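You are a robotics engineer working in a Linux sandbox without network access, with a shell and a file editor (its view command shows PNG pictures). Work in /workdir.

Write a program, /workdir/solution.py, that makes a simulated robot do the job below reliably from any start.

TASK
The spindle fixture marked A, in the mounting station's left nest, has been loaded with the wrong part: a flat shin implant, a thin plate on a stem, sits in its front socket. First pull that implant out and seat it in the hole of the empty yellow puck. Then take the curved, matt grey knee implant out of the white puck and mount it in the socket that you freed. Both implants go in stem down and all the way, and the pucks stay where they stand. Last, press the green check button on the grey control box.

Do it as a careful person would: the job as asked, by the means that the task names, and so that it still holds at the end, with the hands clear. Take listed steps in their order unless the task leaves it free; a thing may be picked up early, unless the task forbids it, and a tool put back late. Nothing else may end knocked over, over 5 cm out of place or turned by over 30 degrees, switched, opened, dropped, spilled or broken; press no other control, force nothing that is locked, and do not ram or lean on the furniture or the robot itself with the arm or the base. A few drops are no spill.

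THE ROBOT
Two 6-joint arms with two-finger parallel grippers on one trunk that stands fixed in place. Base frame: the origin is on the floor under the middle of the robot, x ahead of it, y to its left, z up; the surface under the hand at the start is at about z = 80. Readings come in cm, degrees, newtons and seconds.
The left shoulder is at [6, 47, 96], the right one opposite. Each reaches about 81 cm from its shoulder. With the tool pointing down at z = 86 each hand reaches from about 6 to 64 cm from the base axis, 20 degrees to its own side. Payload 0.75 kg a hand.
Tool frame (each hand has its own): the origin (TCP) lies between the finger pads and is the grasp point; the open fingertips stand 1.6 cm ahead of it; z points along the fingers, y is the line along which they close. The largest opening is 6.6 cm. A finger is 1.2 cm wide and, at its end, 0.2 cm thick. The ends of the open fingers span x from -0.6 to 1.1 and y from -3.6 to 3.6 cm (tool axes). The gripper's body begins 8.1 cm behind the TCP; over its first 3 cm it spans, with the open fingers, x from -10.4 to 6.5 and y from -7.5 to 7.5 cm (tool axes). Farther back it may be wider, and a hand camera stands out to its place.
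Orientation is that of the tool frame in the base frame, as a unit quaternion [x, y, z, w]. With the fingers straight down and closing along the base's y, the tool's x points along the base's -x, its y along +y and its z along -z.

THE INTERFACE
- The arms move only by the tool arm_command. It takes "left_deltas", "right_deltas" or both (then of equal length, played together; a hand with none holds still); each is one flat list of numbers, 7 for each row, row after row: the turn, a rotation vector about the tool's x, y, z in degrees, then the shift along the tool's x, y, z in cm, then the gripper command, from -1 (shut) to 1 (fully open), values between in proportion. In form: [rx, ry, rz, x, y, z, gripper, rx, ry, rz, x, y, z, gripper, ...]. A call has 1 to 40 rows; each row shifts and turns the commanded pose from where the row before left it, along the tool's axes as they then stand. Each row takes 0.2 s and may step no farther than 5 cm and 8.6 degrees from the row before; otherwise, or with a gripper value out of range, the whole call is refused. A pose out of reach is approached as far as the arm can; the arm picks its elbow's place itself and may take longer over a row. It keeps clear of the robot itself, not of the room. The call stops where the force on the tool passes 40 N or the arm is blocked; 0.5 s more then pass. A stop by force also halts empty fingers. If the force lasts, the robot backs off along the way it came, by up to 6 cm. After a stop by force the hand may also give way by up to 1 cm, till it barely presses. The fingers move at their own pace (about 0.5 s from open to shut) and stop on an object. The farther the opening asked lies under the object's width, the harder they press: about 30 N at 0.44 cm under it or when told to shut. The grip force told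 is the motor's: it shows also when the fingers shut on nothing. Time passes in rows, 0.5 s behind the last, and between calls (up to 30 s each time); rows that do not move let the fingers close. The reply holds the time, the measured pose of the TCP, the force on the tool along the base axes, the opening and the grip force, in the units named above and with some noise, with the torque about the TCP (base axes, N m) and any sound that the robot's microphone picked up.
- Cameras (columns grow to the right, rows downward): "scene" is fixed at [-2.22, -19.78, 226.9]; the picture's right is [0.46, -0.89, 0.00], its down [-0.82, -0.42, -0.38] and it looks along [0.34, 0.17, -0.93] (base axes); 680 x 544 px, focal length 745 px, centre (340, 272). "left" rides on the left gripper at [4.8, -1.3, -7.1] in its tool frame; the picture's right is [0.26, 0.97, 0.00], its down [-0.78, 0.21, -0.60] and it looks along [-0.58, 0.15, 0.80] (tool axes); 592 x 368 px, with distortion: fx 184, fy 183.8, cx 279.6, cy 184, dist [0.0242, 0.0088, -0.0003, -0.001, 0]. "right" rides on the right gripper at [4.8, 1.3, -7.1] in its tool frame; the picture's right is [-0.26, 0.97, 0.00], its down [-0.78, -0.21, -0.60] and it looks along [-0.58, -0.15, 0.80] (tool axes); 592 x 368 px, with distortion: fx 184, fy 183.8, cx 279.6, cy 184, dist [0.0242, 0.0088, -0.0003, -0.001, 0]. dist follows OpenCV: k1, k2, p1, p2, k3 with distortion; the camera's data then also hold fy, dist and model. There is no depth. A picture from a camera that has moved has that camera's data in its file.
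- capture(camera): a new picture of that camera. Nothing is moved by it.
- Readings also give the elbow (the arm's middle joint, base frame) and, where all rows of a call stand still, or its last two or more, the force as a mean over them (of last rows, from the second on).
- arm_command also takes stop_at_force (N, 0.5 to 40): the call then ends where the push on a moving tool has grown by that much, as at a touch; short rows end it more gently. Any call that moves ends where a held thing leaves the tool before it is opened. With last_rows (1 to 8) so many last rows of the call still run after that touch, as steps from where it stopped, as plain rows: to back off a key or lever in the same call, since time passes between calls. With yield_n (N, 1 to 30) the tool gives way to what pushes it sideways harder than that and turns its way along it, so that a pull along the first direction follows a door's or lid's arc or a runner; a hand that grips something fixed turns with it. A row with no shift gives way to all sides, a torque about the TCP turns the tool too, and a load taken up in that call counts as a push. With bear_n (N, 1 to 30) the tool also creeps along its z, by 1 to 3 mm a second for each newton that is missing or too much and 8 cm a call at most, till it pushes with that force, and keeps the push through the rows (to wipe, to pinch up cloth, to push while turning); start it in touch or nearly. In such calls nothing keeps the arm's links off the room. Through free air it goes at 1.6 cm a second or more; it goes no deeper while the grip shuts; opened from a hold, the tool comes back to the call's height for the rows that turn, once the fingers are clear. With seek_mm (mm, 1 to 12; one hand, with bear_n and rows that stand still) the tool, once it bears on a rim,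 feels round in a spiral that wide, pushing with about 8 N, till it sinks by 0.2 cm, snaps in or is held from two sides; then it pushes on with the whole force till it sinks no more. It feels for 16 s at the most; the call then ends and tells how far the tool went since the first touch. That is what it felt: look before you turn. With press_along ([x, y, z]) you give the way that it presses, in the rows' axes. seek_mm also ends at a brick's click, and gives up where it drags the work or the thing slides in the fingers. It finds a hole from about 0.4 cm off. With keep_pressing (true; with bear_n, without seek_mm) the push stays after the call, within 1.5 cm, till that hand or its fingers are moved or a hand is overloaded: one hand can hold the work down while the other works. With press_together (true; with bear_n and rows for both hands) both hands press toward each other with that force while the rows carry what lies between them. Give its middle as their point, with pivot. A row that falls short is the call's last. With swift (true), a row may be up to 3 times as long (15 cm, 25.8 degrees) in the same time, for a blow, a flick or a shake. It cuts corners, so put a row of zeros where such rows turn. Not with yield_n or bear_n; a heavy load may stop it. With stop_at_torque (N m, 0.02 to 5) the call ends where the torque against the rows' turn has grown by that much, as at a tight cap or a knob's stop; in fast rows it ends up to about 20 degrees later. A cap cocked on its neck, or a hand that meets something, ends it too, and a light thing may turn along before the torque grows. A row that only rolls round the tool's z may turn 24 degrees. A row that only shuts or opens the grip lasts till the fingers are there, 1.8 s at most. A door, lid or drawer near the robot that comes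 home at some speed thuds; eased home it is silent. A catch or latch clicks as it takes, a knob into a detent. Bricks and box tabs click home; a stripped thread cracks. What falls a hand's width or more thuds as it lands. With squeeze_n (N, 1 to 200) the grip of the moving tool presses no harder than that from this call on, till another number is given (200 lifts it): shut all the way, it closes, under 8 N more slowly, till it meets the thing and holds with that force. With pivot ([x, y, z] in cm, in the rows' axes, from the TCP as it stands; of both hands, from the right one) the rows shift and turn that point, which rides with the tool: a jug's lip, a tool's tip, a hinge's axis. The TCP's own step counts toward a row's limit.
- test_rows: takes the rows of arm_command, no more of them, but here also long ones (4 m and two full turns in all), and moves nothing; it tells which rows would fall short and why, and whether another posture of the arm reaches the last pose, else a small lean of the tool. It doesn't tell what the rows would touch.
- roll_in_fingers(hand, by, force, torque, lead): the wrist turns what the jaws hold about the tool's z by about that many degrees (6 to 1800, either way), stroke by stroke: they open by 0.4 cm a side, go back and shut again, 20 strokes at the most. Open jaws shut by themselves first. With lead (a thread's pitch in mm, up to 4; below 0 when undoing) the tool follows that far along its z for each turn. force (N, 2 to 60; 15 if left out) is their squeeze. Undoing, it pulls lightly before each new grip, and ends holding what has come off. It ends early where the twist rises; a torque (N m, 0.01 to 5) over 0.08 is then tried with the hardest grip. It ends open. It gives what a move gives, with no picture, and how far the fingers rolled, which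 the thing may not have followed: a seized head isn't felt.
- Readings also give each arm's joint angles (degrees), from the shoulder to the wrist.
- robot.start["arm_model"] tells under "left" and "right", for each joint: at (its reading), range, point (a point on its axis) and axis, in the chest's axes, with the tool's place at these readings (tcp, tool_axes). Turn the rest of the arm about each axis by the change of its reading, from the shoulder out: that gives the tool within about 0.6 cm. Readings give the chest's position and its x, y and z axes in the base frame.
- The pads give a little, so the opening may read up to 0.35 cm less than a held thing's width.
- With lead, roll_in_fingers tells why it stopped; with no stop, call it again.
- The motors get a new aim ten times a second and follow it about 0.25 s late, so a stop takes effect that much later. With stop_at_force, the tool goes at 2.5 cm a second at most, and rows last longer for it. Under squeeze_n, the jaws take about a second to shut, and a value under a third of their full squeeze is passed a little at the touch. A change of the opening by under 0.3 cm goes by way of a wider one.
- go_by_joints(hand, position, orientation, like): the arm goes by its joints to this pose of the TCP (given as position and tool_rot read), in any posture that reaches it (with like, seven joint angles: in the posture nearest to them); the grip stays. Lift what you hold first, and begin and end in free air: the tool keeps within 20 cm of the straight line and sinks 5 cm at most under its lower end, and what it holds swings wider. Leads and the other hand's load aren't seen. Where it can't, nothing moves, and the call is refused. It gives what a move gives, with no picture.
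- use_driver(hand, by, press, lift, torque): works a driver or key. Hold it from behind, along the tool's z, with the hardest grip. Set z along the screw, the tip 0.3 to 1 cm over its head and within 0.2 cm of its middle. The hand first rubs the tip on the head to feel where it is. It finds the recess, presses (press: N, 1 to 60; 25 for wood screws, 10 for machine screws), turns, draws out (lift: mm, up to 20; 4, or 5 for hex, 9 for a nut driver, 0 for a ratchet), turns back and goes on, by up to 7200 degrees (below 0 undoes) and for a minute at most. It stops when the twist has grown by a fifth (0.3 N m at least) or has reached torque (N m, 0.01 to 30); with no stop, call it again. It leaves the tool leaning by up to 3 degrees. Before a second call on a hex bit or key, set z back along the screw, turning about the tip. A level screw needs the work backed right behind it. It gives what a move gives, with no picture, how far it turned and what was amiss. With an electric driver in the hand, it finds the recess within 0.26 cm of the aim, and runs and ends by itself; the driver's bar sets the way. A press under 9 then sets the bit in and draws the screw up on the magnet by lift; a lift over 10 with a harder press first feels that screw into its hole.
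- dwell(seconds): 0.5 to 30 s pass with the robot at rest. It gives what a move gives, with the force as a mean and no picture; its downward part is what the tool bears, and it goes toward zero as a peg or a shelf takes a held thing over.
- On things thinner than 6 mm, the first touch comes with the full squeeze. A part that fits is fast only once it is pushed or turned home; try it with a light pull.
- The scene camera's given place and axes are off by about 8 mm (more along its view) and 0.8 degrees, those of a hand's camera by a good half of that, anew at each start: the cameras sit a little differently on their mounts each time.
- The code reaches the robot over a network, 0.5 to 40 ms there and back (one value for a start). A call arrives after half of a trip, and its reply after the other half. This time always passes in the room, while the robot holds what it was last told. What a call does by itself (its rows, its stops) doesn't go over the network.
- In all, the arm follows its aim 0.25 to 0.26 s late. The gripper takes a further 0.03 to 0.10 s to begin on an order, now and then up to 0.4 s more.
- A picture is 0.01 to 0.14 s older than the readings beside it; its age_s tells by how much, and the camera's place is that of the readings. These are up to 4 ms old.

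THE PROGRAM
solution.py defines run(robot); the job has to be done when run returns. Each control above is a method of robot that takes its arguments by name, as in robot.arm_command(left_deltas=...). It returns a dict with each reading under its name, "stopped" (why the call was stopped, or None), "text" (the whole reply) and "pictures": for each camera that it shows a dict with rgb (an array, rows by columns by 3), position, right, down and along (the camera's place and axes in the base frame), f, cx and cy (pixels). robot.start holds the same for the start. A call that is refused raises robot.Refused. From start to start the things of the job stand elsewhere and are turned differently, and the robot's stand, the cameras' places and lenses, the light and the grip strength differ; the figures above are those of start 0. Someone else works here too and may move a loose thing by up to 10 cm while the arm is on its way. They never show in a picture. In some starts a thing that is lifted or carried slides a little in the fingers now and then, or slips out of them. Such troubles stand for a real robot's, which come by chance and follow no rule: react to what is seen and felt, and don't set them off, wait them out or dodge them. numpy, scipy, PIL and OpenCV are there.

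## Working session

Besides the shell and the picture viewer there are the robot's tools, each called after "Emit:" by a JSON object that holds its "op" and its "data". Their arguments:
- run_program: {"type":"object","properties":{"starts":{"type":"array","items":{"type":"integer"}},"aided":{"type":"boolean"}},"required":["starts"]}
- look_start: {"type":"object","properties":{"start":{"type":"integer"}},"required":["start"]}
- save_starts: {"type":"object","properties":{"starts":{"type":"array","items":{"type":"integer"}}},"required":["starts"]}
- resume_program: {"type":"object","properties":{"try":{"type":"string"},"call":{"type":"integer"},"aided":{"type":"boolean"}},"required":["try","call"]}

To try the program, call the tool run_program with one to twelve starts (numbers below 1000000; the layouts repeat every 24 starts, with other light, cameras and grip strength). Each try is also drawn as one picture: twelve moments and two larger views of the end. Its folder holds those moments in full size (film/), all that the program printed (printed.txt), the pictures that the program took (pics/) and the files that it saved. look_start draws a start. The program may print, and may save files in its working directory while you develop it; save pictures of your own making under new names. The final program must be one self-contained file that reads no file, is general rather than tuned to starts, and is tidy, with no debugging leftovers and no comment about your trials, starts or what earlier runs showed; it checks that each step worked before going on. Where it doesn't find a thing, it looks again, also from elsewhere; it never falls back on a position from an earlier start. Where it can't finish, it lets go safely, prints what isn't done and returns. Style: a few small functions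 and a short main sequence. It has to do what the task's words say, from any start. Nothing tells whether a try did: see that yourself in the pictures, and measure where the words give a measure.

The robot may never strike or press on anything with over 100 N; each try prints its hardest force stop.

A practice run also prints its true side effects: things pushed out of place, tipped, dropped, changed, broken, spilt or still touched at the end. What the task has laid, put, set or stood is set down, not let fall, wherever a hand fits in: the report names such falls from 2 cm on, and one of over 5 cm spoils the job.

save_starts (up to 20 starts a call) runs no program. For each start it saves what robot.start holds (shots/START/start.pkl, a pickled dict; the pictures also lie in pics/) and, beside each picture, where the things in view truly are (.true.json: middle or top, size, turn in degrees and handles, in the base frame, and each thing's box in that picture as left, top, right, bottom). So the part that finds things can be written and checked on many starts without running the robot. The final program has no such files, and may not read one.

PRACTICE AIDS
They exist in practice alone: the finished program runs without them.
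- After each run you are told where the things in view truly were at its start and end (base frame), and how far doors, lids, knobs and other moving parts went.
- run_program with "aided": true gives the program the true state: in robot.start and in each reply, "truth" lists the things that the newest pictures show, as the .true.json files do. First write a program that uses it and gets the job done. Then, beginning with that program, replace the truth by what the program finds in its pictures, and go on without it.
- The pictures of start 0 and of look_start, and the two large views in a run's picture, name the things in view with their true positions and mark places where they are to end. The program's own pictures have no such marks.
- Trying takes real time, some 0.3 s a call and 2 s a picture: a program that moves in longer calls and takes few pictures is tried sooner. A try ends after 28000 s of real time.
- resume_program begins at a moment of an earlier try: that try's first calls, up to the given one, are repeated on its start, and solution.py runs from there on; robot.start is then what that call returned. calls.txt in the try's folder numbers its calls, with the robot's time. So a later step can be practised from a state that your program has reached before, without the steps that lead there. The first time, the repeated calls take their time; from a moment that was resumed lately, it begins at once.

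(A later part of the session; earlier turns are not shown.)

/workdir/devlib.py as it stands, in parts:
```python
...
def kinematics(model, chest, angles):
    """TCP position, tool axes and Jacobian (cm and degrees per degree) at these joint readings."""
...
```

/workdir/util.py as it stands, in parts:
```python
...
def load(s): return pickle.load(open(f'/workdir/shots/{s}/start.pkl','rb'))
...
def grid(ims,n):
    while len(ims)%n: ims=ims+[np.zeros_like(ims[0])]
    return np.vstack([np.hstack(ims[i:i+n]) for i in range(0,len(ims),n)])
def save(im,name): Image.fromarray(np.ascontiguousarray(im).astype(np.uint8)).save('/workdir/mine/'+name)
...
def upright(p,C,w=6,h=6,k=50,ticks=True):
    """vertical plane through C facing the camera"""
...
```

Emit:
{"op": "run_program", "data": {"starts": [0,1]}}

```text
start 0: the program ran to its end; ended at 92 s after 137 calls; force stops 0; side effects: none; picture: runs/006_start0/film.png
truly, at the start (base frame, cm): flat shin implant middle [69.4, -19.0, 105.6], turned -90.0 degrees; yellow puck socket top [42.9, -35.6, 82.0], turned 23.0 degrees; matt knee implant middle [44.0, -11.0, 85.9], turned -90.0 degrees; fixture A socket 1 top [69.5, -19.0, 103.0], turned -90.0 degrees; check button middle [61.7, 35.0, 86.8], slid to -0.0 (shut 0.0, open 0.5); carrier puck middle [42.9, -35.6, 82.3], turned 23.0 degrees; emergency stop button middle [62.7, 52.8, 88.7], slid to 0.0 (shut 0.0, open 0.9); nest selector switch middle [62.0, 46.5, 87.1], turned to -40.0 degrees (shut -40.0, open 40.0); turn button middle [61.7, 40.5, 86.8], slid to -0.0 (shut 0.0, open 0.5)
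truly, at the end (base frame, cm): flat shin implant middle [69.4, -19.0, 105.6], turned -90.0 degrees; yellow puck socket top [42.9, -35.6, 82.0], turned 23.0 degrees; matt knee implant middle [44.0, -11.0, 85.9], turned -90.0 degrees; fixture A socket 1 top [69.5, -19.0, 103.0], turned -90.0 degrees; check button middle [61.7, 35.0, 86.8], slid to -0.0 (shut 0.0, open 0.5); carrier puck middle [42.9, -35.6, 82.3], turned 23.0 degrees; catch tray middle [60.5, -20.0, 80.7], turned -90.0 degrees; left turning nest middle [75.0, -19.0, 95.9], turned to -0.0 degrees (shut 0.0, open 360.0); catch tray middle [60.5, -52.0, 80.7], turned -90.0 degrees; carrier puck middle [44.0, -11.0, 82.3], turned -90.0 degrees; right turning nest middle [75.0, -51.0, 95.9], turned to 0.0 degrees (shut 0.0, open 360.0); middle table drawer middle [47.0, -24.3, 66.5], slid to 0.0 (shut 0.0, open 38.0); spindle fixture middle [75.0, -19.0, 119.0], turned -90.0 degrees; emergency stop button middle [62.7, 52.8, 88.7], slid to 0.0 (shut 0.0, open 0.9); nest selector switch middle [62.0, 46.5, 87.1], turned to -40.0 degrees (shut -40.0, open 40.0); turn button middle [61.7, 40.5, 86.8], slid to -0.0 (shut 0.0, open 0.5)
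truly, parts that move: check button slides from 0 (shut) to 5 (open) mm: -0 at the start, -0 to -0 on the way, -0 at the end; emergency stop button slides from 0 (shut) to 9 (open) mm: 0 at the start, 0 to 0 on the way, 0 at the end; nest selector switch turns from -40 (shut) to 40 (open) degrees: -40 at the start, -40 to -40 on the way, -40 at the end; turn button slides from 0 (shut) to 5 (open) mm: -0 at the start, -0 to -0 on the way, -0 at the end; left turning nest turns from 0 (shut) to 360 (open) degrees: -0 at the start, -0 to -0 on the way, -0 at the end; right turning nest turns from 0 (shut) to 360 (open) degrees: 0 at the start, 0 to 0 on the way, 0 at the end; middle table drawer slides from 0 (shut) to 380 (open) mm: 0 at the start, 0 to 0 on the way, 0 at the end; left table drawer slides from 0 (shut) to 380 (open) mm: 0 at the start, 0 to 0 on the way, 0 at the end
0.0, 3.8, 149.3] 
 t 80.1 cmd [ 38.28 -34.59  90.18] err [10.38  2.01  8.5 ] [ 0.2 15.5 37.7] F [7.2, 1.9, 0.0] gap 6.59 0.1 q [19.3, -4.7, 0.0, 129.5, -152.3, 3.2, 150.9] 
 t 80.8 cmd [ 37.82 -33.85  89.49] err [9.95 1.39 7.99] [ 0.2 16.7 37.2] F [13.9, 6.0, -2.8] gap 6.59 0.1 q [19.6, -4.7, 0.0, 130.9, -156.2, 2.3, 154.3] 
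 t 81.6 cmd [ 37.76 -33.44  89.39] err [9.64 1.25 7.9 ] [ 0.3 16.3 37.6] F [14.0, 5.0, -4.4] gap 6.59 0.1 q [20.0, -4.9, 0.0, 131.2, -155.4, 1.8, 154.6] 
 t 82.4 cmd [ 37.8  -32.96  89.22] err [9.21 1.13 7.84] [ 0.1 17.  37.5] F [8.6, 5.0, -5.4] gap 6.59 0.1 q [20.4, -5.1, 0.0, 131.3, -154.6, 0.7, 153.4] 
 t 83.1 cmd [ 37.9  -32.48  89.41] err [8.9  1.12 7.89] [ 0.1 16.9 37.9] F [13.6, 5.3, -3.0] gap 6.59 0.1 q [21.1, -5.4, 0.0, 131.3, -152.8, 0.6, 152.1] 
 t 84.0 cmd [ 38.31 -32.88  89.05] err [8.68 1.61 8.6 ] [ 0.7 15.8 38.5] F [-3.4, -2.0, 0.3] gap 6.59 0.0 q [21.4, -5.5, 0.0, 131.3, -147.4, 1.8, 147.1] 
 t 84.7 cmd [ 38.83 -33.38  90.25] err [8.89 1.96 8.39] [-0.5 15.5 38.5] F [-10.9, -3.2, 1.8] gap 6.59 0.0 q [21.5, -5.5, 0.0, 130.2, -133.6, 3.1, 133.6] 
 t 85.5 cmd [ 39.2  -34.05  91.14] err [9.56 2.42 8.34] [-0.3 15.5 38.5] F [-13.0, -2.6, 1.2] gap 6.59 0.1 q [21.0, -5.0, 0.0, 128.2, -119.1, 3.3, 120.1] 
 t 86.2 cmd [ 39.72 -34.33  92.06] err [9.75 2.79 8.15] [-0.  15.7 38.2] F [-12.1, -4.9, 0.8] gap 6.59 0.2 q [21.0, -4.5, 0.0, 126.6, -111.6, 3.6, 113.7] 
 t 87.0 cmd [ 40.38 -35.04  93.03] err [10.26  3.62  7.95] [ 0.4 15.7 38.2] F [-11.4, -3.6, 2.2] gap 6.59 0.0 q [21.0, -3.2, 0.0, 124.5, -114.3, 4.5, 117.3] 
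 t 87.7 cmd [ 40.54 -34.65  94.27] err [10.52  3.46  7.47] [ 0.3 16.2 38. ] F [-9.5, -4.4, 1.7] gap 6.59 0.1 q [21.2, -3.2, 0.0, 123.4, -112.9, 4.8, 116.8] 
 t 88.5 cmd [ 40.15 -34.22  94.51] err [10.83  3.25  7.21] [ 0.1 16.6 37.6] F [5.8, 2.6, -0.7] gap 6.59 0.0 q [21.5, -3.2, 0.0, 123.4, -111.1, 4.8, 115.1] 
 t 89.3 cmd [ 39.91 -34.28  94.68] err [10.98  3.35  6.99] [ 0.7 17.  37.5] F [15.6, 3.9, -1.4] gap 6.59 0.1 q [21.6, -3.3, 0.0, 123.9, -119.1, 5.3, 123.5] 
 t 90.3 cmd [ 39.33 -33.75  94.53] err [10.74  2.96  7.35] [ 0.2 16.8 38. ] F [14.8, 6.8, -3.7] gap 6.59 0.1 q [21.6, -4.8, 0.0, 124.9, -121.0, 3.8, 124.6] 
 t 91.2 cmd [ 38.91 -33.19  93.73] err [10.35  2.36  7.6 ] [ 0.3 16.5 37.9] F [14.3, 7.3, -1.9] gap 6.59 0.0 q [21.6, -5.6, 0.0, 126.5, -123.5, 3.0, 126.7] 
 t 92.2 cmd [ 42.9 -35.6  90. ] err [9.28 5.12 7.38] [ 0.9 16.1 37.9] F [-12.0, -3.8, 2.0] gap 6.59 0.0 q [20.4, 3.7, 0.0, 123.1, -163.7, 6.2, 165.4]

start 1: the program ran to its end; ended at 89 s after 137 calls; force stops 0; side effects: none; picture: runs/006_start1/film.png
truly, at the start (base frame, cm): flat shin implant middle [69.4, -19.0, 105.6], turned -90.0 degrees; yellow puck socket top [40.5, -28.4, 82.0], turned -93.0 degrees; matt knee implant middle [44.0, -11.0, 85.9], turned -90.0 degrees; fixture A socket 1 top [69.5, -19.0, 103.0], turned -90.0 degrees; check button middle [61.7, 35.0, 86.8], slid to -0.0 (shut 0.0, open 0.5); carrier puck middle [40.5, -28.4, 82.3], turned -93.0 degrees; emergency stop button middle [62.7, 52.8, 88.7], slid to 0.0 (shut 0.0, open 0.9); nest selector switch middle [62.0, 46.5, 87.1], turned to -40.0 degrees (shut -40.0, open 40.0); turn button middle [61.7, 40.5, 86.8], slid to -0.0 (shut 0.0, open 0.5)
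truly, at the end (base frame, cm): flat shin implant middle [69.4, -19.0, 105.6], turned -90.0 degrees; yellow puck socket top [40.5, -28.4, 82.0], turned -93.0 degrees; matt knee implant middle [44.0, -11.0, 85.9], turned -90.0 degrees; fixture A socket 1 top [69.5, -19.0, 103.0], turned -90.0 degrees; check button middle [61.7, 35.0, 86.8], slid to -0.0 (shut 0.0, open 0.5); carrier puck middle [40.5, -28.4, 82.3], turned -93.0 degrees; catch tray middle [60.5, -20.0, 80.7], turned -90.0 degrees; carrier puck middle [44.0, -11.0, 82.3], turned -90.0 degrees; left turning nest middle [75.0, -19.0, 95.9], turned to -0.0 degrees (shut 0.0, open 360.0); catch tray middle [60.5, -52.0, 80.7], turned -90.0 degrees; middle table drawer middle [47.0, -24.3, 66.5], slid to 0.0 (shut 0.0, open 38.0); right turning nest middle [75.0, -51.0, 95.9], turned to 0.0 degrees (shut 0.0, open 360.0); spindle fixture middle [75.0, -19.0, 119.0], turned -90.0 degrees; emergency stop button middle [62.7, 52.8, 88.7], slid to 0.0 (shut 0.0, open 0.9); nest selector switch middle [62.0, 46.5, 87.1], turned to -40.0 degrees (shut -40.0, open 40.0); turn button middle [61.7, 40.5, 86.8], slid to -0.0 (shut 0.0, open 0.5)
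truly, parts that move: check button slides from 0 (shut) to 5 (open) mm: -0 at the start, -0 to -0 on the way, -0 at the end; emergency stop button slides from 0 (shut) to 9 (open) mm: 0 at the start, 0 to 0 on the way, 0 at the end; nest selector switch turns from -40 (shut) to 40 (open) degrees: -40 at the start, -40 to -40 on the way, -40 at the end; turn button slides from 0 (shut) to 5 (open) mm: -0 at the start, -0 to -0 on the way, -0 at the end; left turning nest turns from 0 (shut) to 360 (open) degrees: -0 at the start, -0 to -0 on the way, -0 at the end; right turning nest turns from 0 (shut) to 360 (open) degrees: 0 at the start, 0 to 0 on the way, 0 at the end; middle table drawer slides from 0 (shut) to 380 (open) mm: 0 at the start, 0 to 0 on the way, 0 at the end; hold-down plate slides from 0 (shut) to 80 (open) mm: -0 at the start, -0 to -0 on the way, -0 at the end
.3, 153.1] 
 t 76.3 cmd [ 38.3  -34.59  90.17] err [10.61  1.98  8.3 ] [ 0.6 15.8 37.5] F [9.2, 0.6, 0.9] gap 6.58 0.0 q [19.1, -4.1, 0.0, 129.2, -154.9, 3.2, 153.8] 
 t 77.0 cmd [ 37.84 -33.85  89.47] err [10.2   1.55  7.95] [ 0.5 16.4 37.2] F [14.0, 5.9, -3.7] gap 6.58 0.1 q [19.7, -4.1, 0.0, 130.5, -161.1, 2.7, 159.3] 
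 t 77.7 cmd [ 37.78 -33.44  89.37] err [9.86 1.35 7.84] [ 0.2 16.5 37.7] F [9.4, 4.7, -5.6] gap 6.58 0.1 q [19.9, -4.4, 0.0, 130.6, -161.2, 1.5, 160.2] 
 t 78.5 cmd [ 37.82 -32.95  89.2 ] err [9.54 1.17 7.98] [ 0.1 16.6 37.5] F [10.3, 5.0, -3.9] gap 6.58 0.0 q [20.3, -4.6, 0.0, 130.7, -158.9, 0.7, 157.6] 
 t 79.4 cmd [ 37.92 -32.47  89.39] err [9.16 1.18 7.89] [ 0.3 16.8 37.9] F [12.5, 4.5, -1.5] gap 6.58 0.0 q [21.1, -4.9, 0.0, 130.9, -159.3, 0.9, 158.7] 
 t 80.2 cmd [ 38.33 -32.87  89.02] err [9.01 1.42 8.54] [ 0.5 15.6 38.2] F [-2.7, -3.7, 3.7] gap 6.58 0.0 q [21.0, -4.9, 0.0, 130.9, -152.4, 2.2, 151.9] 
 t 81.2 cmd [ 38.84 -33.37  90.24] err [9.27 1.83 8.1 ] [ 0.4 15.8 38.1] F [-11.9, -4.8, 1.2] gap 6.58 0.1 q [21.0, -4.6, 0.0, 129.7, -138.4, 3.0, 139.1] 
 t 82.2 cmd [ 39.2  -34.05  91.13] err [9.82 2.5  7.82] [ 0.3 16.1 38.2] F [-12.0, -3.6, 0.6] gap 6.58 0.0 q [20.9, -3.9, 0.0, 127.8, -123.4, 3.1, 125.0] 
 t 83.0 cmd [ 39.72 -34.33  92.06] err [10.12  2.93  7.68] [ 0.2 16.  38.3] F [-12.4, -4.3, 1.4] gap 6.58 0.0 q [20.9, -3.3, 0.0, 126.1, -119.2, 3.4, 121.4] 
 t 83.8 cmd [ 40.38 -35.05  93.03] err [10.66  3.54  7.45] [ 0.5 16.1 38.2] F [-12.2, -1.8, 2.1] gap 6.58 0.0 q [20.6, -2.1, 0.0, 124.1, -121.0, 4.3, 123.9] 
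 t 84.6 cmd [ 40.52 -34.66  94.29] err [10.89  3.48  6.92] [ 0.3 16.6 38. ] F [-7.5, -3.3, 0.8] gap 6.58 0.1 q [20.9, -2.1, 0.0, 123.1, -120.5, 4.7, 124.3] 
 t 85.4 cmd [ 40.13 -34.22  94.53] err [11.14  3.36  6.73] [ 0.3 17.  37.8] F [9.0, 2.9, -2.1] gap 6.58 0.1 q [21.4, -2.2, 0.0, 123.1, -117.8, 4.8, 122.0] 
 t 86.4 cmd [ 39.89 -34.28  94.7 ] err [11.35  3.45  7.01] [ 0.5 16.9 37.9] F [13.7, 5.0, -1.8] gap 6.58 0.1 q [21.4, -2.7, 0.0, 123.2, -122.2, 4.9, 126.2] 
 t 87.1 cmd [ 39.31 -33.75  94.55] err [11.15  2.99  7.31] [ 0.4 16.4 37.9] F [12.5, 5.9, -1.8] gap 6.58 0.1 q [21.4, -4.1, 0.0, 124.5, -128.9, 4.1, 132.6] 
 t 87.8 cmd [ 38.89 -33.19  93.74] err [10.81  2.4   7.66] [ 0.2 16.1 37.7] F [13.1, 5.0, -3.1] gap 6.58 0.0 q [21.4, -5.0, 0.0, 125.8, -128.3, 3.2, 131.4] 
 t 88.8 cmd [ 42.9 -35.6  90. ] err [9.29 4.91 6.92] [ 0.9 16.2 37.7] F [-12.6, -3.2, 1.9] gap 6.58 0.0 q [20.0, 4.1, 0.0, 123.5, -167.6, 6.6, 169.2]
```

```bash
cd /workdir; sed -n '29,38p;62,72p' runs/006_start0/printed.txt | cut -c1-190; cat > an1.py <<'E'
from util import *
from devlib import *
import sys
np.set_printoptions(suppress=True, linewidth=220, precision=2)
for s in (0,1):
  model=load(s)['arm_model']['right']
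  D=pickle.load(open(f'runs/006_start{s}/data.pkl','rb'))
  for tag in ('fix','knee'):
    E=[];Q=[];T=[];K=[]
    for d in D:
        if d['tag']!=tag: continue
        r=d['r']; p=np.array(r['right_position']);R=Rot.from_quat(r['right_tool_rot']).as_matrix()
        t,Rm,J=kinematics(model,[0,0,96],r['right_joint angles'])
        e=np.linalg.solve(J,np.r_[d['p']-p,np.degrees(Rot.from_matrix(d['R']@R.T).as_rotvec())])
        E.append(e);Q.append(np.delete(r['right_joint angles'],2)); K.append(np.r_[t-p,np.degrees(Rot.from_matrix(Rm@R.T).as_rotvec())])
        T.append(np.degrees(J[:3].T)@np.array(r['right_force'])/100+J[3:].T@np.array(r['right_torque']))
    E=np.array(E);Q=np.array(Q);T=np.array(T);dq=np.diff(Q,axis=0)
    print(s,tag,'fk err',np.mean(K,0),np.std(K,0))
    for j in range(6):
        up=dq[:,j]>0.25;dn=dq[:,j]<-0.25
        A=np.polyfit(E[:,j],T[:,j],1)
        print('  j',j,'hi %.2f +- %.2f  lo %.2f +- %.2f'%(E[1:][up,j].mean(),E[1:][up,j].std(),E[1:][dn,j].mean(),E[1:][dn,j].std()),'tau fit',A,'res %.2f'%np.std(T[:,j]-np.polyval(A,E[:,j])))
    if s==0 and tag=='fix':
        for e,q in zip(E[1:],dq): print(e,q)
E
python3 an1.py 2>&1 | grep -v Warn
```

```text
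 t 25.8 cmd [ 64. -19. 110.] err [ 0.07  0.3  -2.09] [-1.2  1.4  0.2] F [-9.5, -5.1, -4.3] gap 6.59 0.1 q [36.0, 26.8, 0.0, 75.8, -79.1, 35.1, 87.2] 
 t 26.8 cmd [ 63. -19. 113.] err [ 0.31  0.51 -3.07] [-2.   1.9  0.4] F [-2.1, -1.7, -7.1] gap 6.59 0.0 q [36.0, 26.8, 0.0, 65.3, -51.3, 43.0, 58.8] 
 t 28.0 cmd [ 64. -20. 113.] err [ 0.46  0.56 -2.78] [-1.8  2.3  0.1] F [20.5, 13.2, 1.8] gap 6.59 0.1 q [29.3, 22.6, 0.0, 72.8, -34.6, 23.8, 37.2] 
 t 28.9 cmd [ 62. -23. 113.] err [ 0.61  0.43 -2.44] [-1.4  1.9  0.3] F [20.1, 8.6, 2.9] gap 6.59 0.0 q [22.7, 17.1, 0.0, 77.3, 4.7, 26.0, -6.1] 
 t 31.0 cmd [ 62. -16. 109.] err [-0.18  0.05 -0.72] [-0.8  1.   0.1] F [-14.7, -14.9, -2.3] gap 6.59 0.2 q [43.4, 31.8, 0.0, 70.4, -85.6, 52.2, 96.1] 
 t 32.6 cmd [ 50. -20. 110.] err [ 0.51  0.41 -1.74] [-1.6  1.1 -0.5] F [12.5, 12.5, 0.2] gap 6.59 0.1 q [46.3, 7.0, 0.0, 98.5, -68.5, 45.4, 84.4] 
 t 34.6 cmd [ 34. -11. 100.] err [ 0.09 -0.11 -0.01] [ 0.1 -0.4  0.3] F [1.9, 0.1, 5.5] gap 6.59 0.0 q [72.0, 9.4, 0.0, 106.9, -63.1, 61.0, 103.5] 
 t 36.0 cmd [ 35. -11.  91.] err [ 0.06 -0.21 -0.07] [ 0.3  0.4 -0.1] F [1.5, 2.7, 5.3] gap 6.59 0.0 q [73.9, 24.6, 0.0, 115.3, -88.5, 64.3, 136.8] 
 t 36.8 cmd [ 34.91 -11.01  90.78] err [ 0.16 -0.16 -0.05] [0.1 0.4 0.1] F [1.9, 0.7, 5.7] gap 6.59 0.0 q [73.9, 25.1, 0.0, 115.4, -89.3, 64.4, 137.3] 
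 t 37.5 cmd [ 34.3  -11.05  90.38] err [ 0.15 -0.14 -0.17] [ 0.  -0.1 -0.2] F [1.2, 2.7, 5.6] gap 6.59 0.0 q [75.0, 25.9, 0.0, 115.9, -89.3, 65.6, 138.0] 
 t 56.6 cmd [ 38. -11.  92.] err [-0.4  -0.44 -2.04] [-2.7  0.8  0.3] F [-0.7, 0.3, -8.6] gap 6.59 0.1 q [66.8, 22.0, 0.0, 109.6, -72.2, 52.3, 115.0] 
 t 58.0 cmd [ 40. -11.  95.] err [-0.45 -0.1  -2.19] [-2.6  1.1  0.4] F [-0.6, -0.2, -9.0] gap 6.59 0.1 q [60.1, 19.4, 0.0, 98.4, -45.2, 51.9, 84.2] 
 t 59.6 cmd [ 44. -11.  96.] err [-0.52 -0.11 -0.36] [-0.7  0.2  0.4] F [-14.1, -13.4, -3.5] gap 6.59 0.2 q [48.1, 27.0, 0.0, 72.8, -12.1, 71.1, 50.6] 
 t 62.2 cmd [ 37. -14.  89.] err [-0.05 -0.15 -0.02] [ 0.1  0.4 -0.3] F [2.2, 2.3, 6.4] gap 6.59 0.0 q [63.0, 18.1, 0.0, 132.1, -122.0, 48.3, 153.2] 
 t 64.3 cmd [38. -8. 89.] err [-0.04 -0.31 -0.38] [-0.4  0.   0.5] F [-3.8, -16.0, 4.9] gap 6.59 0.0 q [72.2, 43.6, 0.0, 83.7, -70.0, 83.3, 126.9] 
 t 65.9 cmd [40. -4. 89.] err [-0.52 -0.57 -0.74] [-0.5  0.3  3.6] F [-10.3, -30.0, 4.3] gap 6.59 0.1 q [69.9, 70.1, 0.0, 30.6, -64.0, 110.4, 109.6] 
 t 66.7 cmd [44. -3. 88.] err [-4.52 -1.58  0.24] [-0.4  0.4 38.4] F [-7.2, -20.7, 4.2] gap 6.59 0.0 q [69.9, 70.2, 0.0, 30.5, -64.0, 110.5, 109.6] 
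 t 69.5 cmd [ 38. -11. 100.] err [ 1.76 -3.4  -0.5 ] [-1.3  1.4 37.5] F [7.7, 13.4, -3.9] gap 6.59 0.0 q [57.8, 2.4, 0.0, 119.4, -79.9, 34.7, 100.5] 
 t 71.7 cmd [ 35. -30. 100.] err [13.88 -1.48 -0.57] [-0.   2.1 38. ] F [7.7, 5.2, -2.8] gap 6.59 0.1 q [21.1, -4.6, 0.0, 127.6, -106.6, 2.9, 108.2] 
 t 72.4 cmd [ 39. -34.  92.] err [9.92 2.57 7.51] [ 0.7 17.  37.7] F [7.1, 3.1, -0.7] gap 6.59 0.1 q [21.0, -4.6, 0.0, 127.6, -115.9, 2.8, 117.9] 
 t 73.2 cmd [ 39.17 -33.42  93.18] err [9.75 2.29 6.68] [ 0.1 17.7 37.6] F [1.7, 2.4, -2.1] gap 6.59 0.0 q [21.5, -4.8, 0.0, 127.5, -117.6, 3.1, 120.5] 
0 fix fk err [-0.    0.    0.   -0.01  0.   -0.01] [0.02 0.03 0.04 0.04 0.05 0.06]
  j 0 hi 0.03 +- 0.08  lo -0.40 +- 0.06 tau fit [-0.36  0.11] res 0.83
  j 1 hi 0.03 +- 0.16  lo -2.65 +- 0.14 tau fit [-2.76 -2.34] res 0.74
  j 2 hi -0.16 +- 0.28  lo -0.72 +- 0.16 tau fit [-3.94 -1.42] res 1.97
  j 3 hi -0.26 +- 0.27  lo 0.06 +- 0.35 tau fit [-0.27  0.09] res 0.58
  j 4 hi 0.14 +- 0.11  lo -0.10 +- 0.16 tau fit [-2.03 -0.19] res 0.70
  j 5 hi 0.33 +- 0.47  lo -0.31 +- 0.49 tau fit [-0.07  0.01] res 0.07
[-0.22 -0.16 -0.55  0.53 -0.45 -0.98] [ 0.   1.1 -0.2 -0.2 -0.6 -0.6]
[-0.01  0.2  -0.54  0.38 -0.11 -0.86] [ 0.6  0.5  0.  -0.4 -0.6 -1. ]
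[ 0.13  0.17 -0.44  0.6   0.08 -0.92] [ 0.2  0.9  0.3 -0.5 -0.7 -0.5]
[-0.17 -0.55 -0.36  0.46 -0.02 -0.82] [ 0.   0.   0.6 -0.5 -0.3 -0.9]
[-0.4  -1.35 -0.83  0.31 -0.11 -0.15] [-0.6  0.   0.   0.8 -0.4 -0.3]
[-0.43 -2.03 -0.62 -0.29 -0.08  0.61] [-0.8  0.  -0.3  0.9  0.6  0.4]
[-0.36 -2.58 -0.64 -0.43  0.16  0.64] [-0.4  0.  -0.4  0.7  0.4  0.5]
[-0.38 -2.5  -0.85 -0.04  0.21  0.17] [-0.8 -0.4 -0.5 -0.4  0.7  1.4]
[-0.03 -2.66 -0.47 -0.44  0.17  0.53] [ 0.  -0.6 -0.8  1.3  0.4 -0.2]
[ 0.06 -2.54 -0.52 -0.68  0.1   0.78] [ 0.7 -0.4 -0.1  0.4  0.4  0.3]
[-0.04 -2.62 -0.76  0.1   0.02 -0.22] [ 0.6 -0.4 -0.6 -0.3  0.9  1.2]
[-0.03 -1.82 -0.71 -0.43  0.1   0.57] [ 0.3  0.  -1.1  1.   0.8 -0.3]
[-0.05 -1.14 -0.98  0.1  -0.31  0.05] [ 0.5  0.  -0.6  0.3  0.1  1.3]
[-0.01 -0.66 -0.04 -0.45 -0.14  0.11] [ 0.6  0.  -0.1  0.  -0.9 -0.6]
[-0.46 -0.45 -0.45  0.2  -0.23 -0.54] [-0.5  0.   1.3 -1.4 -1.   0.4]
[-0.36  0.15 -0.33  0.23 -0.07 -0.44] [-0.9  0.2  0.8 -0.2 -1.1 -1. ]
[-0.3   0.12 -0.21  0.05  0.13 -0.22] [-0.8  0.6  0.2 -0.7 -1.  -0.5]
[-0.5  -0.2   0.23  0.12 -0.39 -0.32] [-0.3  0.9  0.2  0.1 -0.1 -1. ]
[-0.24  0.01  0.15 -0.29  0.27  0.18] [-0.1  0.6  0.2 -0.5  0.  -1.2]
[-0.05 -0.88  0.25 -0.34  0.26  0.18] [ 0.   0.   0.3 -0.7  0.4 -0.5]
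[ 0.05 -1.33  0.07 -0.53  0.27 -0.02] [ 0.5  0.   0.6 -0.6  0.3 -0.2]
[ 0.   -1.99  0.16 -0.24  0.03  0.39] [0.5 0.  0.7 0.5 0.8 0. ]
[ 0.2  -2.7  -0.25 -0.31  0.41  0.98] [ 0.3 -0.2  0.   0.7  0.1  0.3]
[ 0.16 -2.91 -0.32 -0.17  0.3   0.49] [ 0.6 -0.6 -0.2  0.4  0.9  0.7]
0 knee fk err [-0.01 -0.01 -0.01 -0.04 -0.01 -0.01] [0.02 0.03 0.03 0.05 0.07 0.07]
  j 0 hi -0.01 +- 0.13  lo -0.41 +- 0.15 tau fit [-1.73  0.06] res 0.87
  j 1 hi 0.01 +- 0.17  lo -2.35 +- 0.26 tau fit [-2.46 -2.1 ] res 0.71
  j 2 hi -0.09 +- 0.24  lo -0.64 +- 0.26 tau fit [-4.34 -1.54] res 1.53
  j 3 hi 0.02 +- 0.23  lo -0.12 +- 0.22 tau fit [1.2  0.06] res 0.96
  j 4 hi 0.08 +- 0.10  lo -0.27 +- 0.27 tau fit [ 1.29 -0.58] res 0.69
  j 5 hi -0.28 +- 0.21  lo -0.12 +- 0.20 tau fit [-0.02  0.01] res 0.03
1 fix fk err [ 0.01  0.01 -0.01 -0.01  0.01  0.01] [0.02 0.03 0.04 0.06 0.06 0.06]
  j 0 hi -0.04 +- 0.08  lo -0.25 +- 0.05 tau fit [-1.62 -0.18] res 0.89
  j 1 hi -0.13 +- 0.08  lo -2.34 +- 0.11 tau fit [-2.86 -2.74] res 0.71
  j 2 hi 0.02 +- 0.10  lo -0.37 +- 0.08 tau fit [-6.36 -1.11] res 1.56
  j 3 hi -0.39 +- 0.23  lo -0.17 +- 0.21 tau fit [-0.28  0.01] res 0.59
  j 4 hi 0.26 +- 0.17  lo -0.19 +- 0.12 tau fit [-1.74 -0.09] res 0.81
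  j 5 hi 0.29 +- 0.47  lo -0.07 +- 0.34 tau fit [-0.13  0.01] res 0.07
1 knee fk err [ 0.01 -0.01 -0.02 -0.02  0.01  0.01] [0.02 0.03 0.03 0.07 0.05 0.06]
  j 0 hi -0.07 +- 0.04  lo -0.28 +- 0.06 tau fit [-2.05 -0.23] res 0.94
  j 1 hi -0.14 +- 0.14  lo -2.27 +- 0.10 tau fit [-2.72 -2.56] res 0.56
  j 2 hi 0.25 +- 0.14  lo -0.48 +- 0.17 tau fit [-6.14 -0.36] res 0.88
  j 3 hi -0.07 +- 0.13  lo -0.21 +- 0.19 tau fit [3.17 0.67] res 0.94
  j 4 hi 0.26 +- 0.18  lo -0.31 +- 0.15 tau fit [ 0.58 -0.39] res 0.48
  j 5 hi 0.10 +- 0.25  lo -0.08 +- 0.20 tau fit [0.   0.01] res 0.03
```

```bash
cd /workdir; python3 -c "
from util import *
L=pickle.load(open('runs/006_start1/log.pkl','rb'))
print([(i,l['tag']) for i,l in enumerate(L)])
save(grid([upright(L[i]['pic'],[75,-19,111],12,22,25) for i in (0,1,10)],3),'a.png')
"
```

```text
[(0, 'fix'), (1, 'fix'), (2, 'fix'), (3, 'fix'), (4, 'fix'), (5, 'fix'), (6, 'fix'), (7, 'fix'), (8, 'fix'), (9, 'fix'), (10, 'fix'), (11, 'fix'), (12, 'fix'), (13, 'fix'), (14, 'fix'), (15, 'fix'), (16, 'knee'), (17, 'knee'), (18, 'knee'), (19, 'knee'), (20, 'knee'), (21, 'knee'), (22, 'knee'), (23, 'knee'), (24, 'knee'), (25, 'knee'), (26, 'knee'), (27, 'knee'), (28, 'knee'), (29, 'knee'), (30, 'knee'), (31, 'knee'), (32, 'puck'), (33, 'puck'), (34, 'puck'), (35, 'puck'), (36, 'puck'), (37, 'puck'), (38, 'puck'), (39, 'puck'), (40, 'puck')]
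```

View /workdir/mine/a.png

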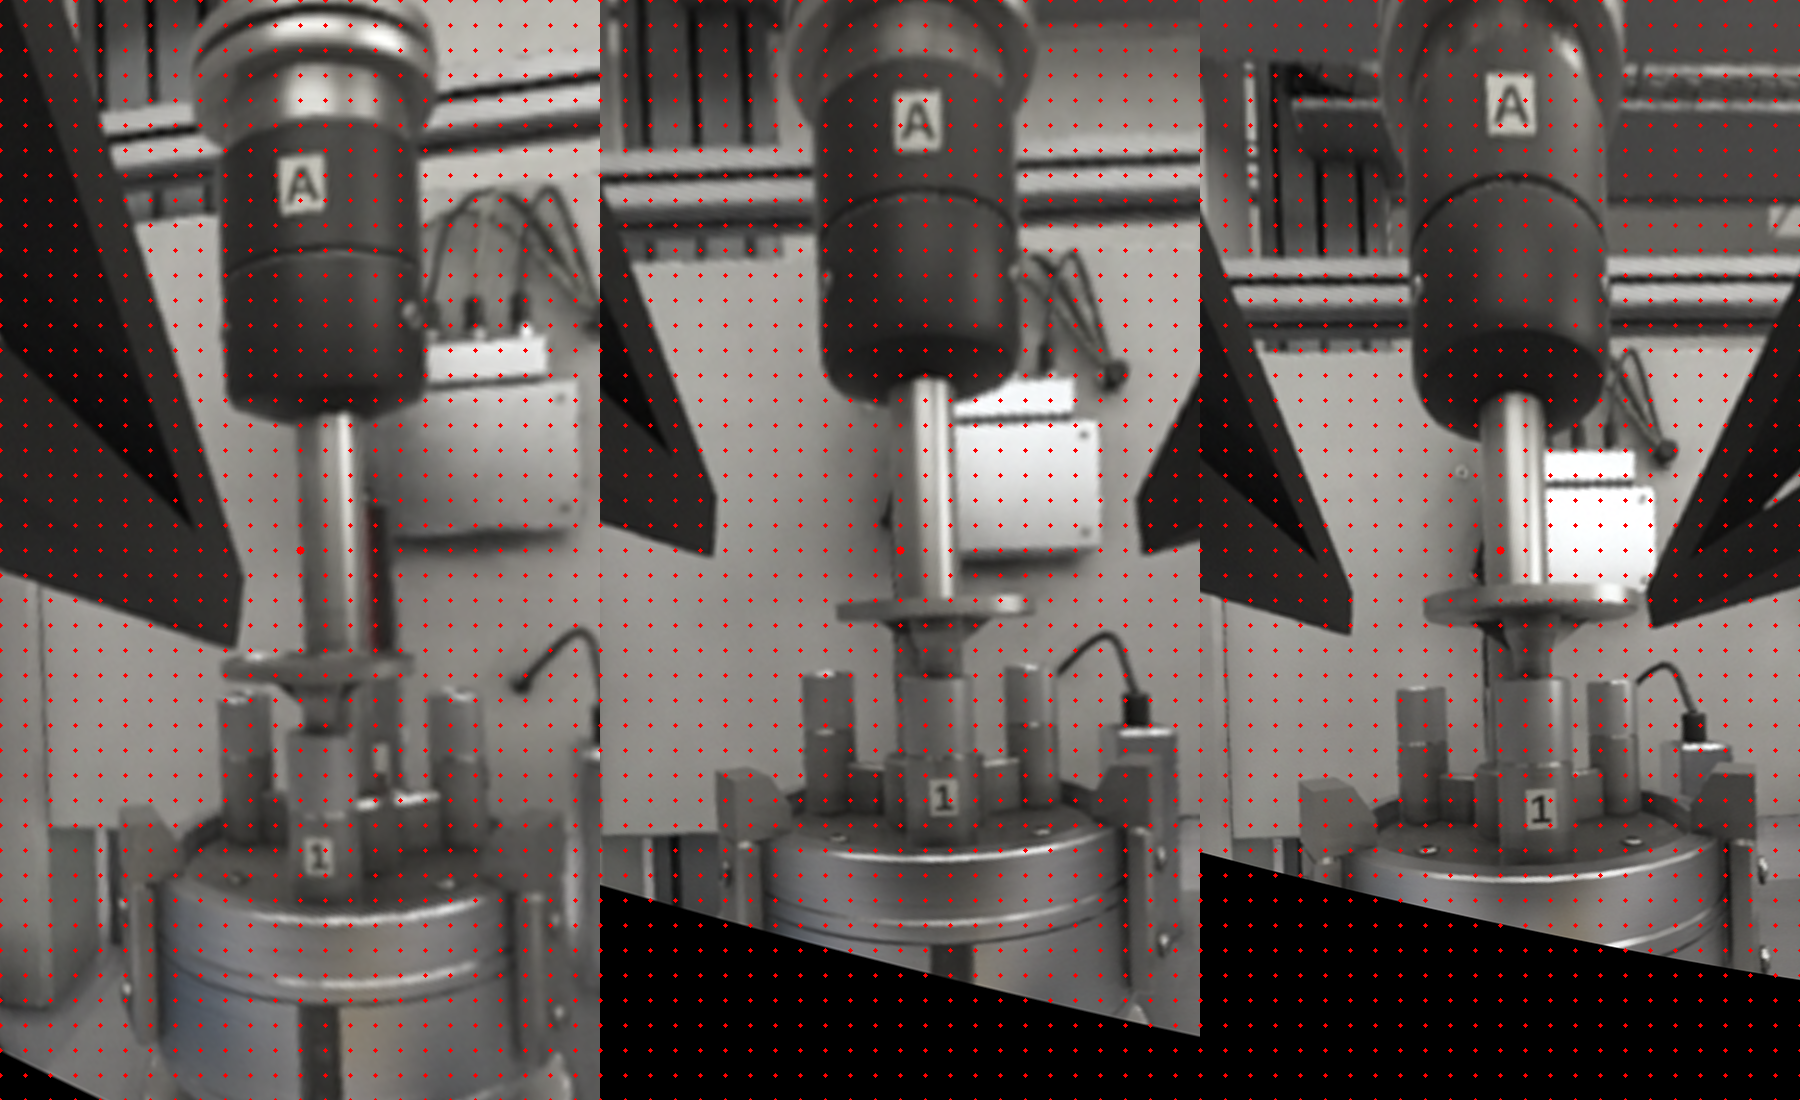

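```bash
cd /workdir; python3 -c "
from util import *
L=pickle.load(open('runs/006_start0/log.pkl','rb'))
save(grid([cv2.resize(L[i]['pic']['rgb'][::-1,::-1][100:368,140:440],None,fx=2,fy=2,interpolation=cv2.INTER_CUBIC) for i in (24,25,26,27,28,30)],3),'a.png')
"
```

```text
(no output)
```

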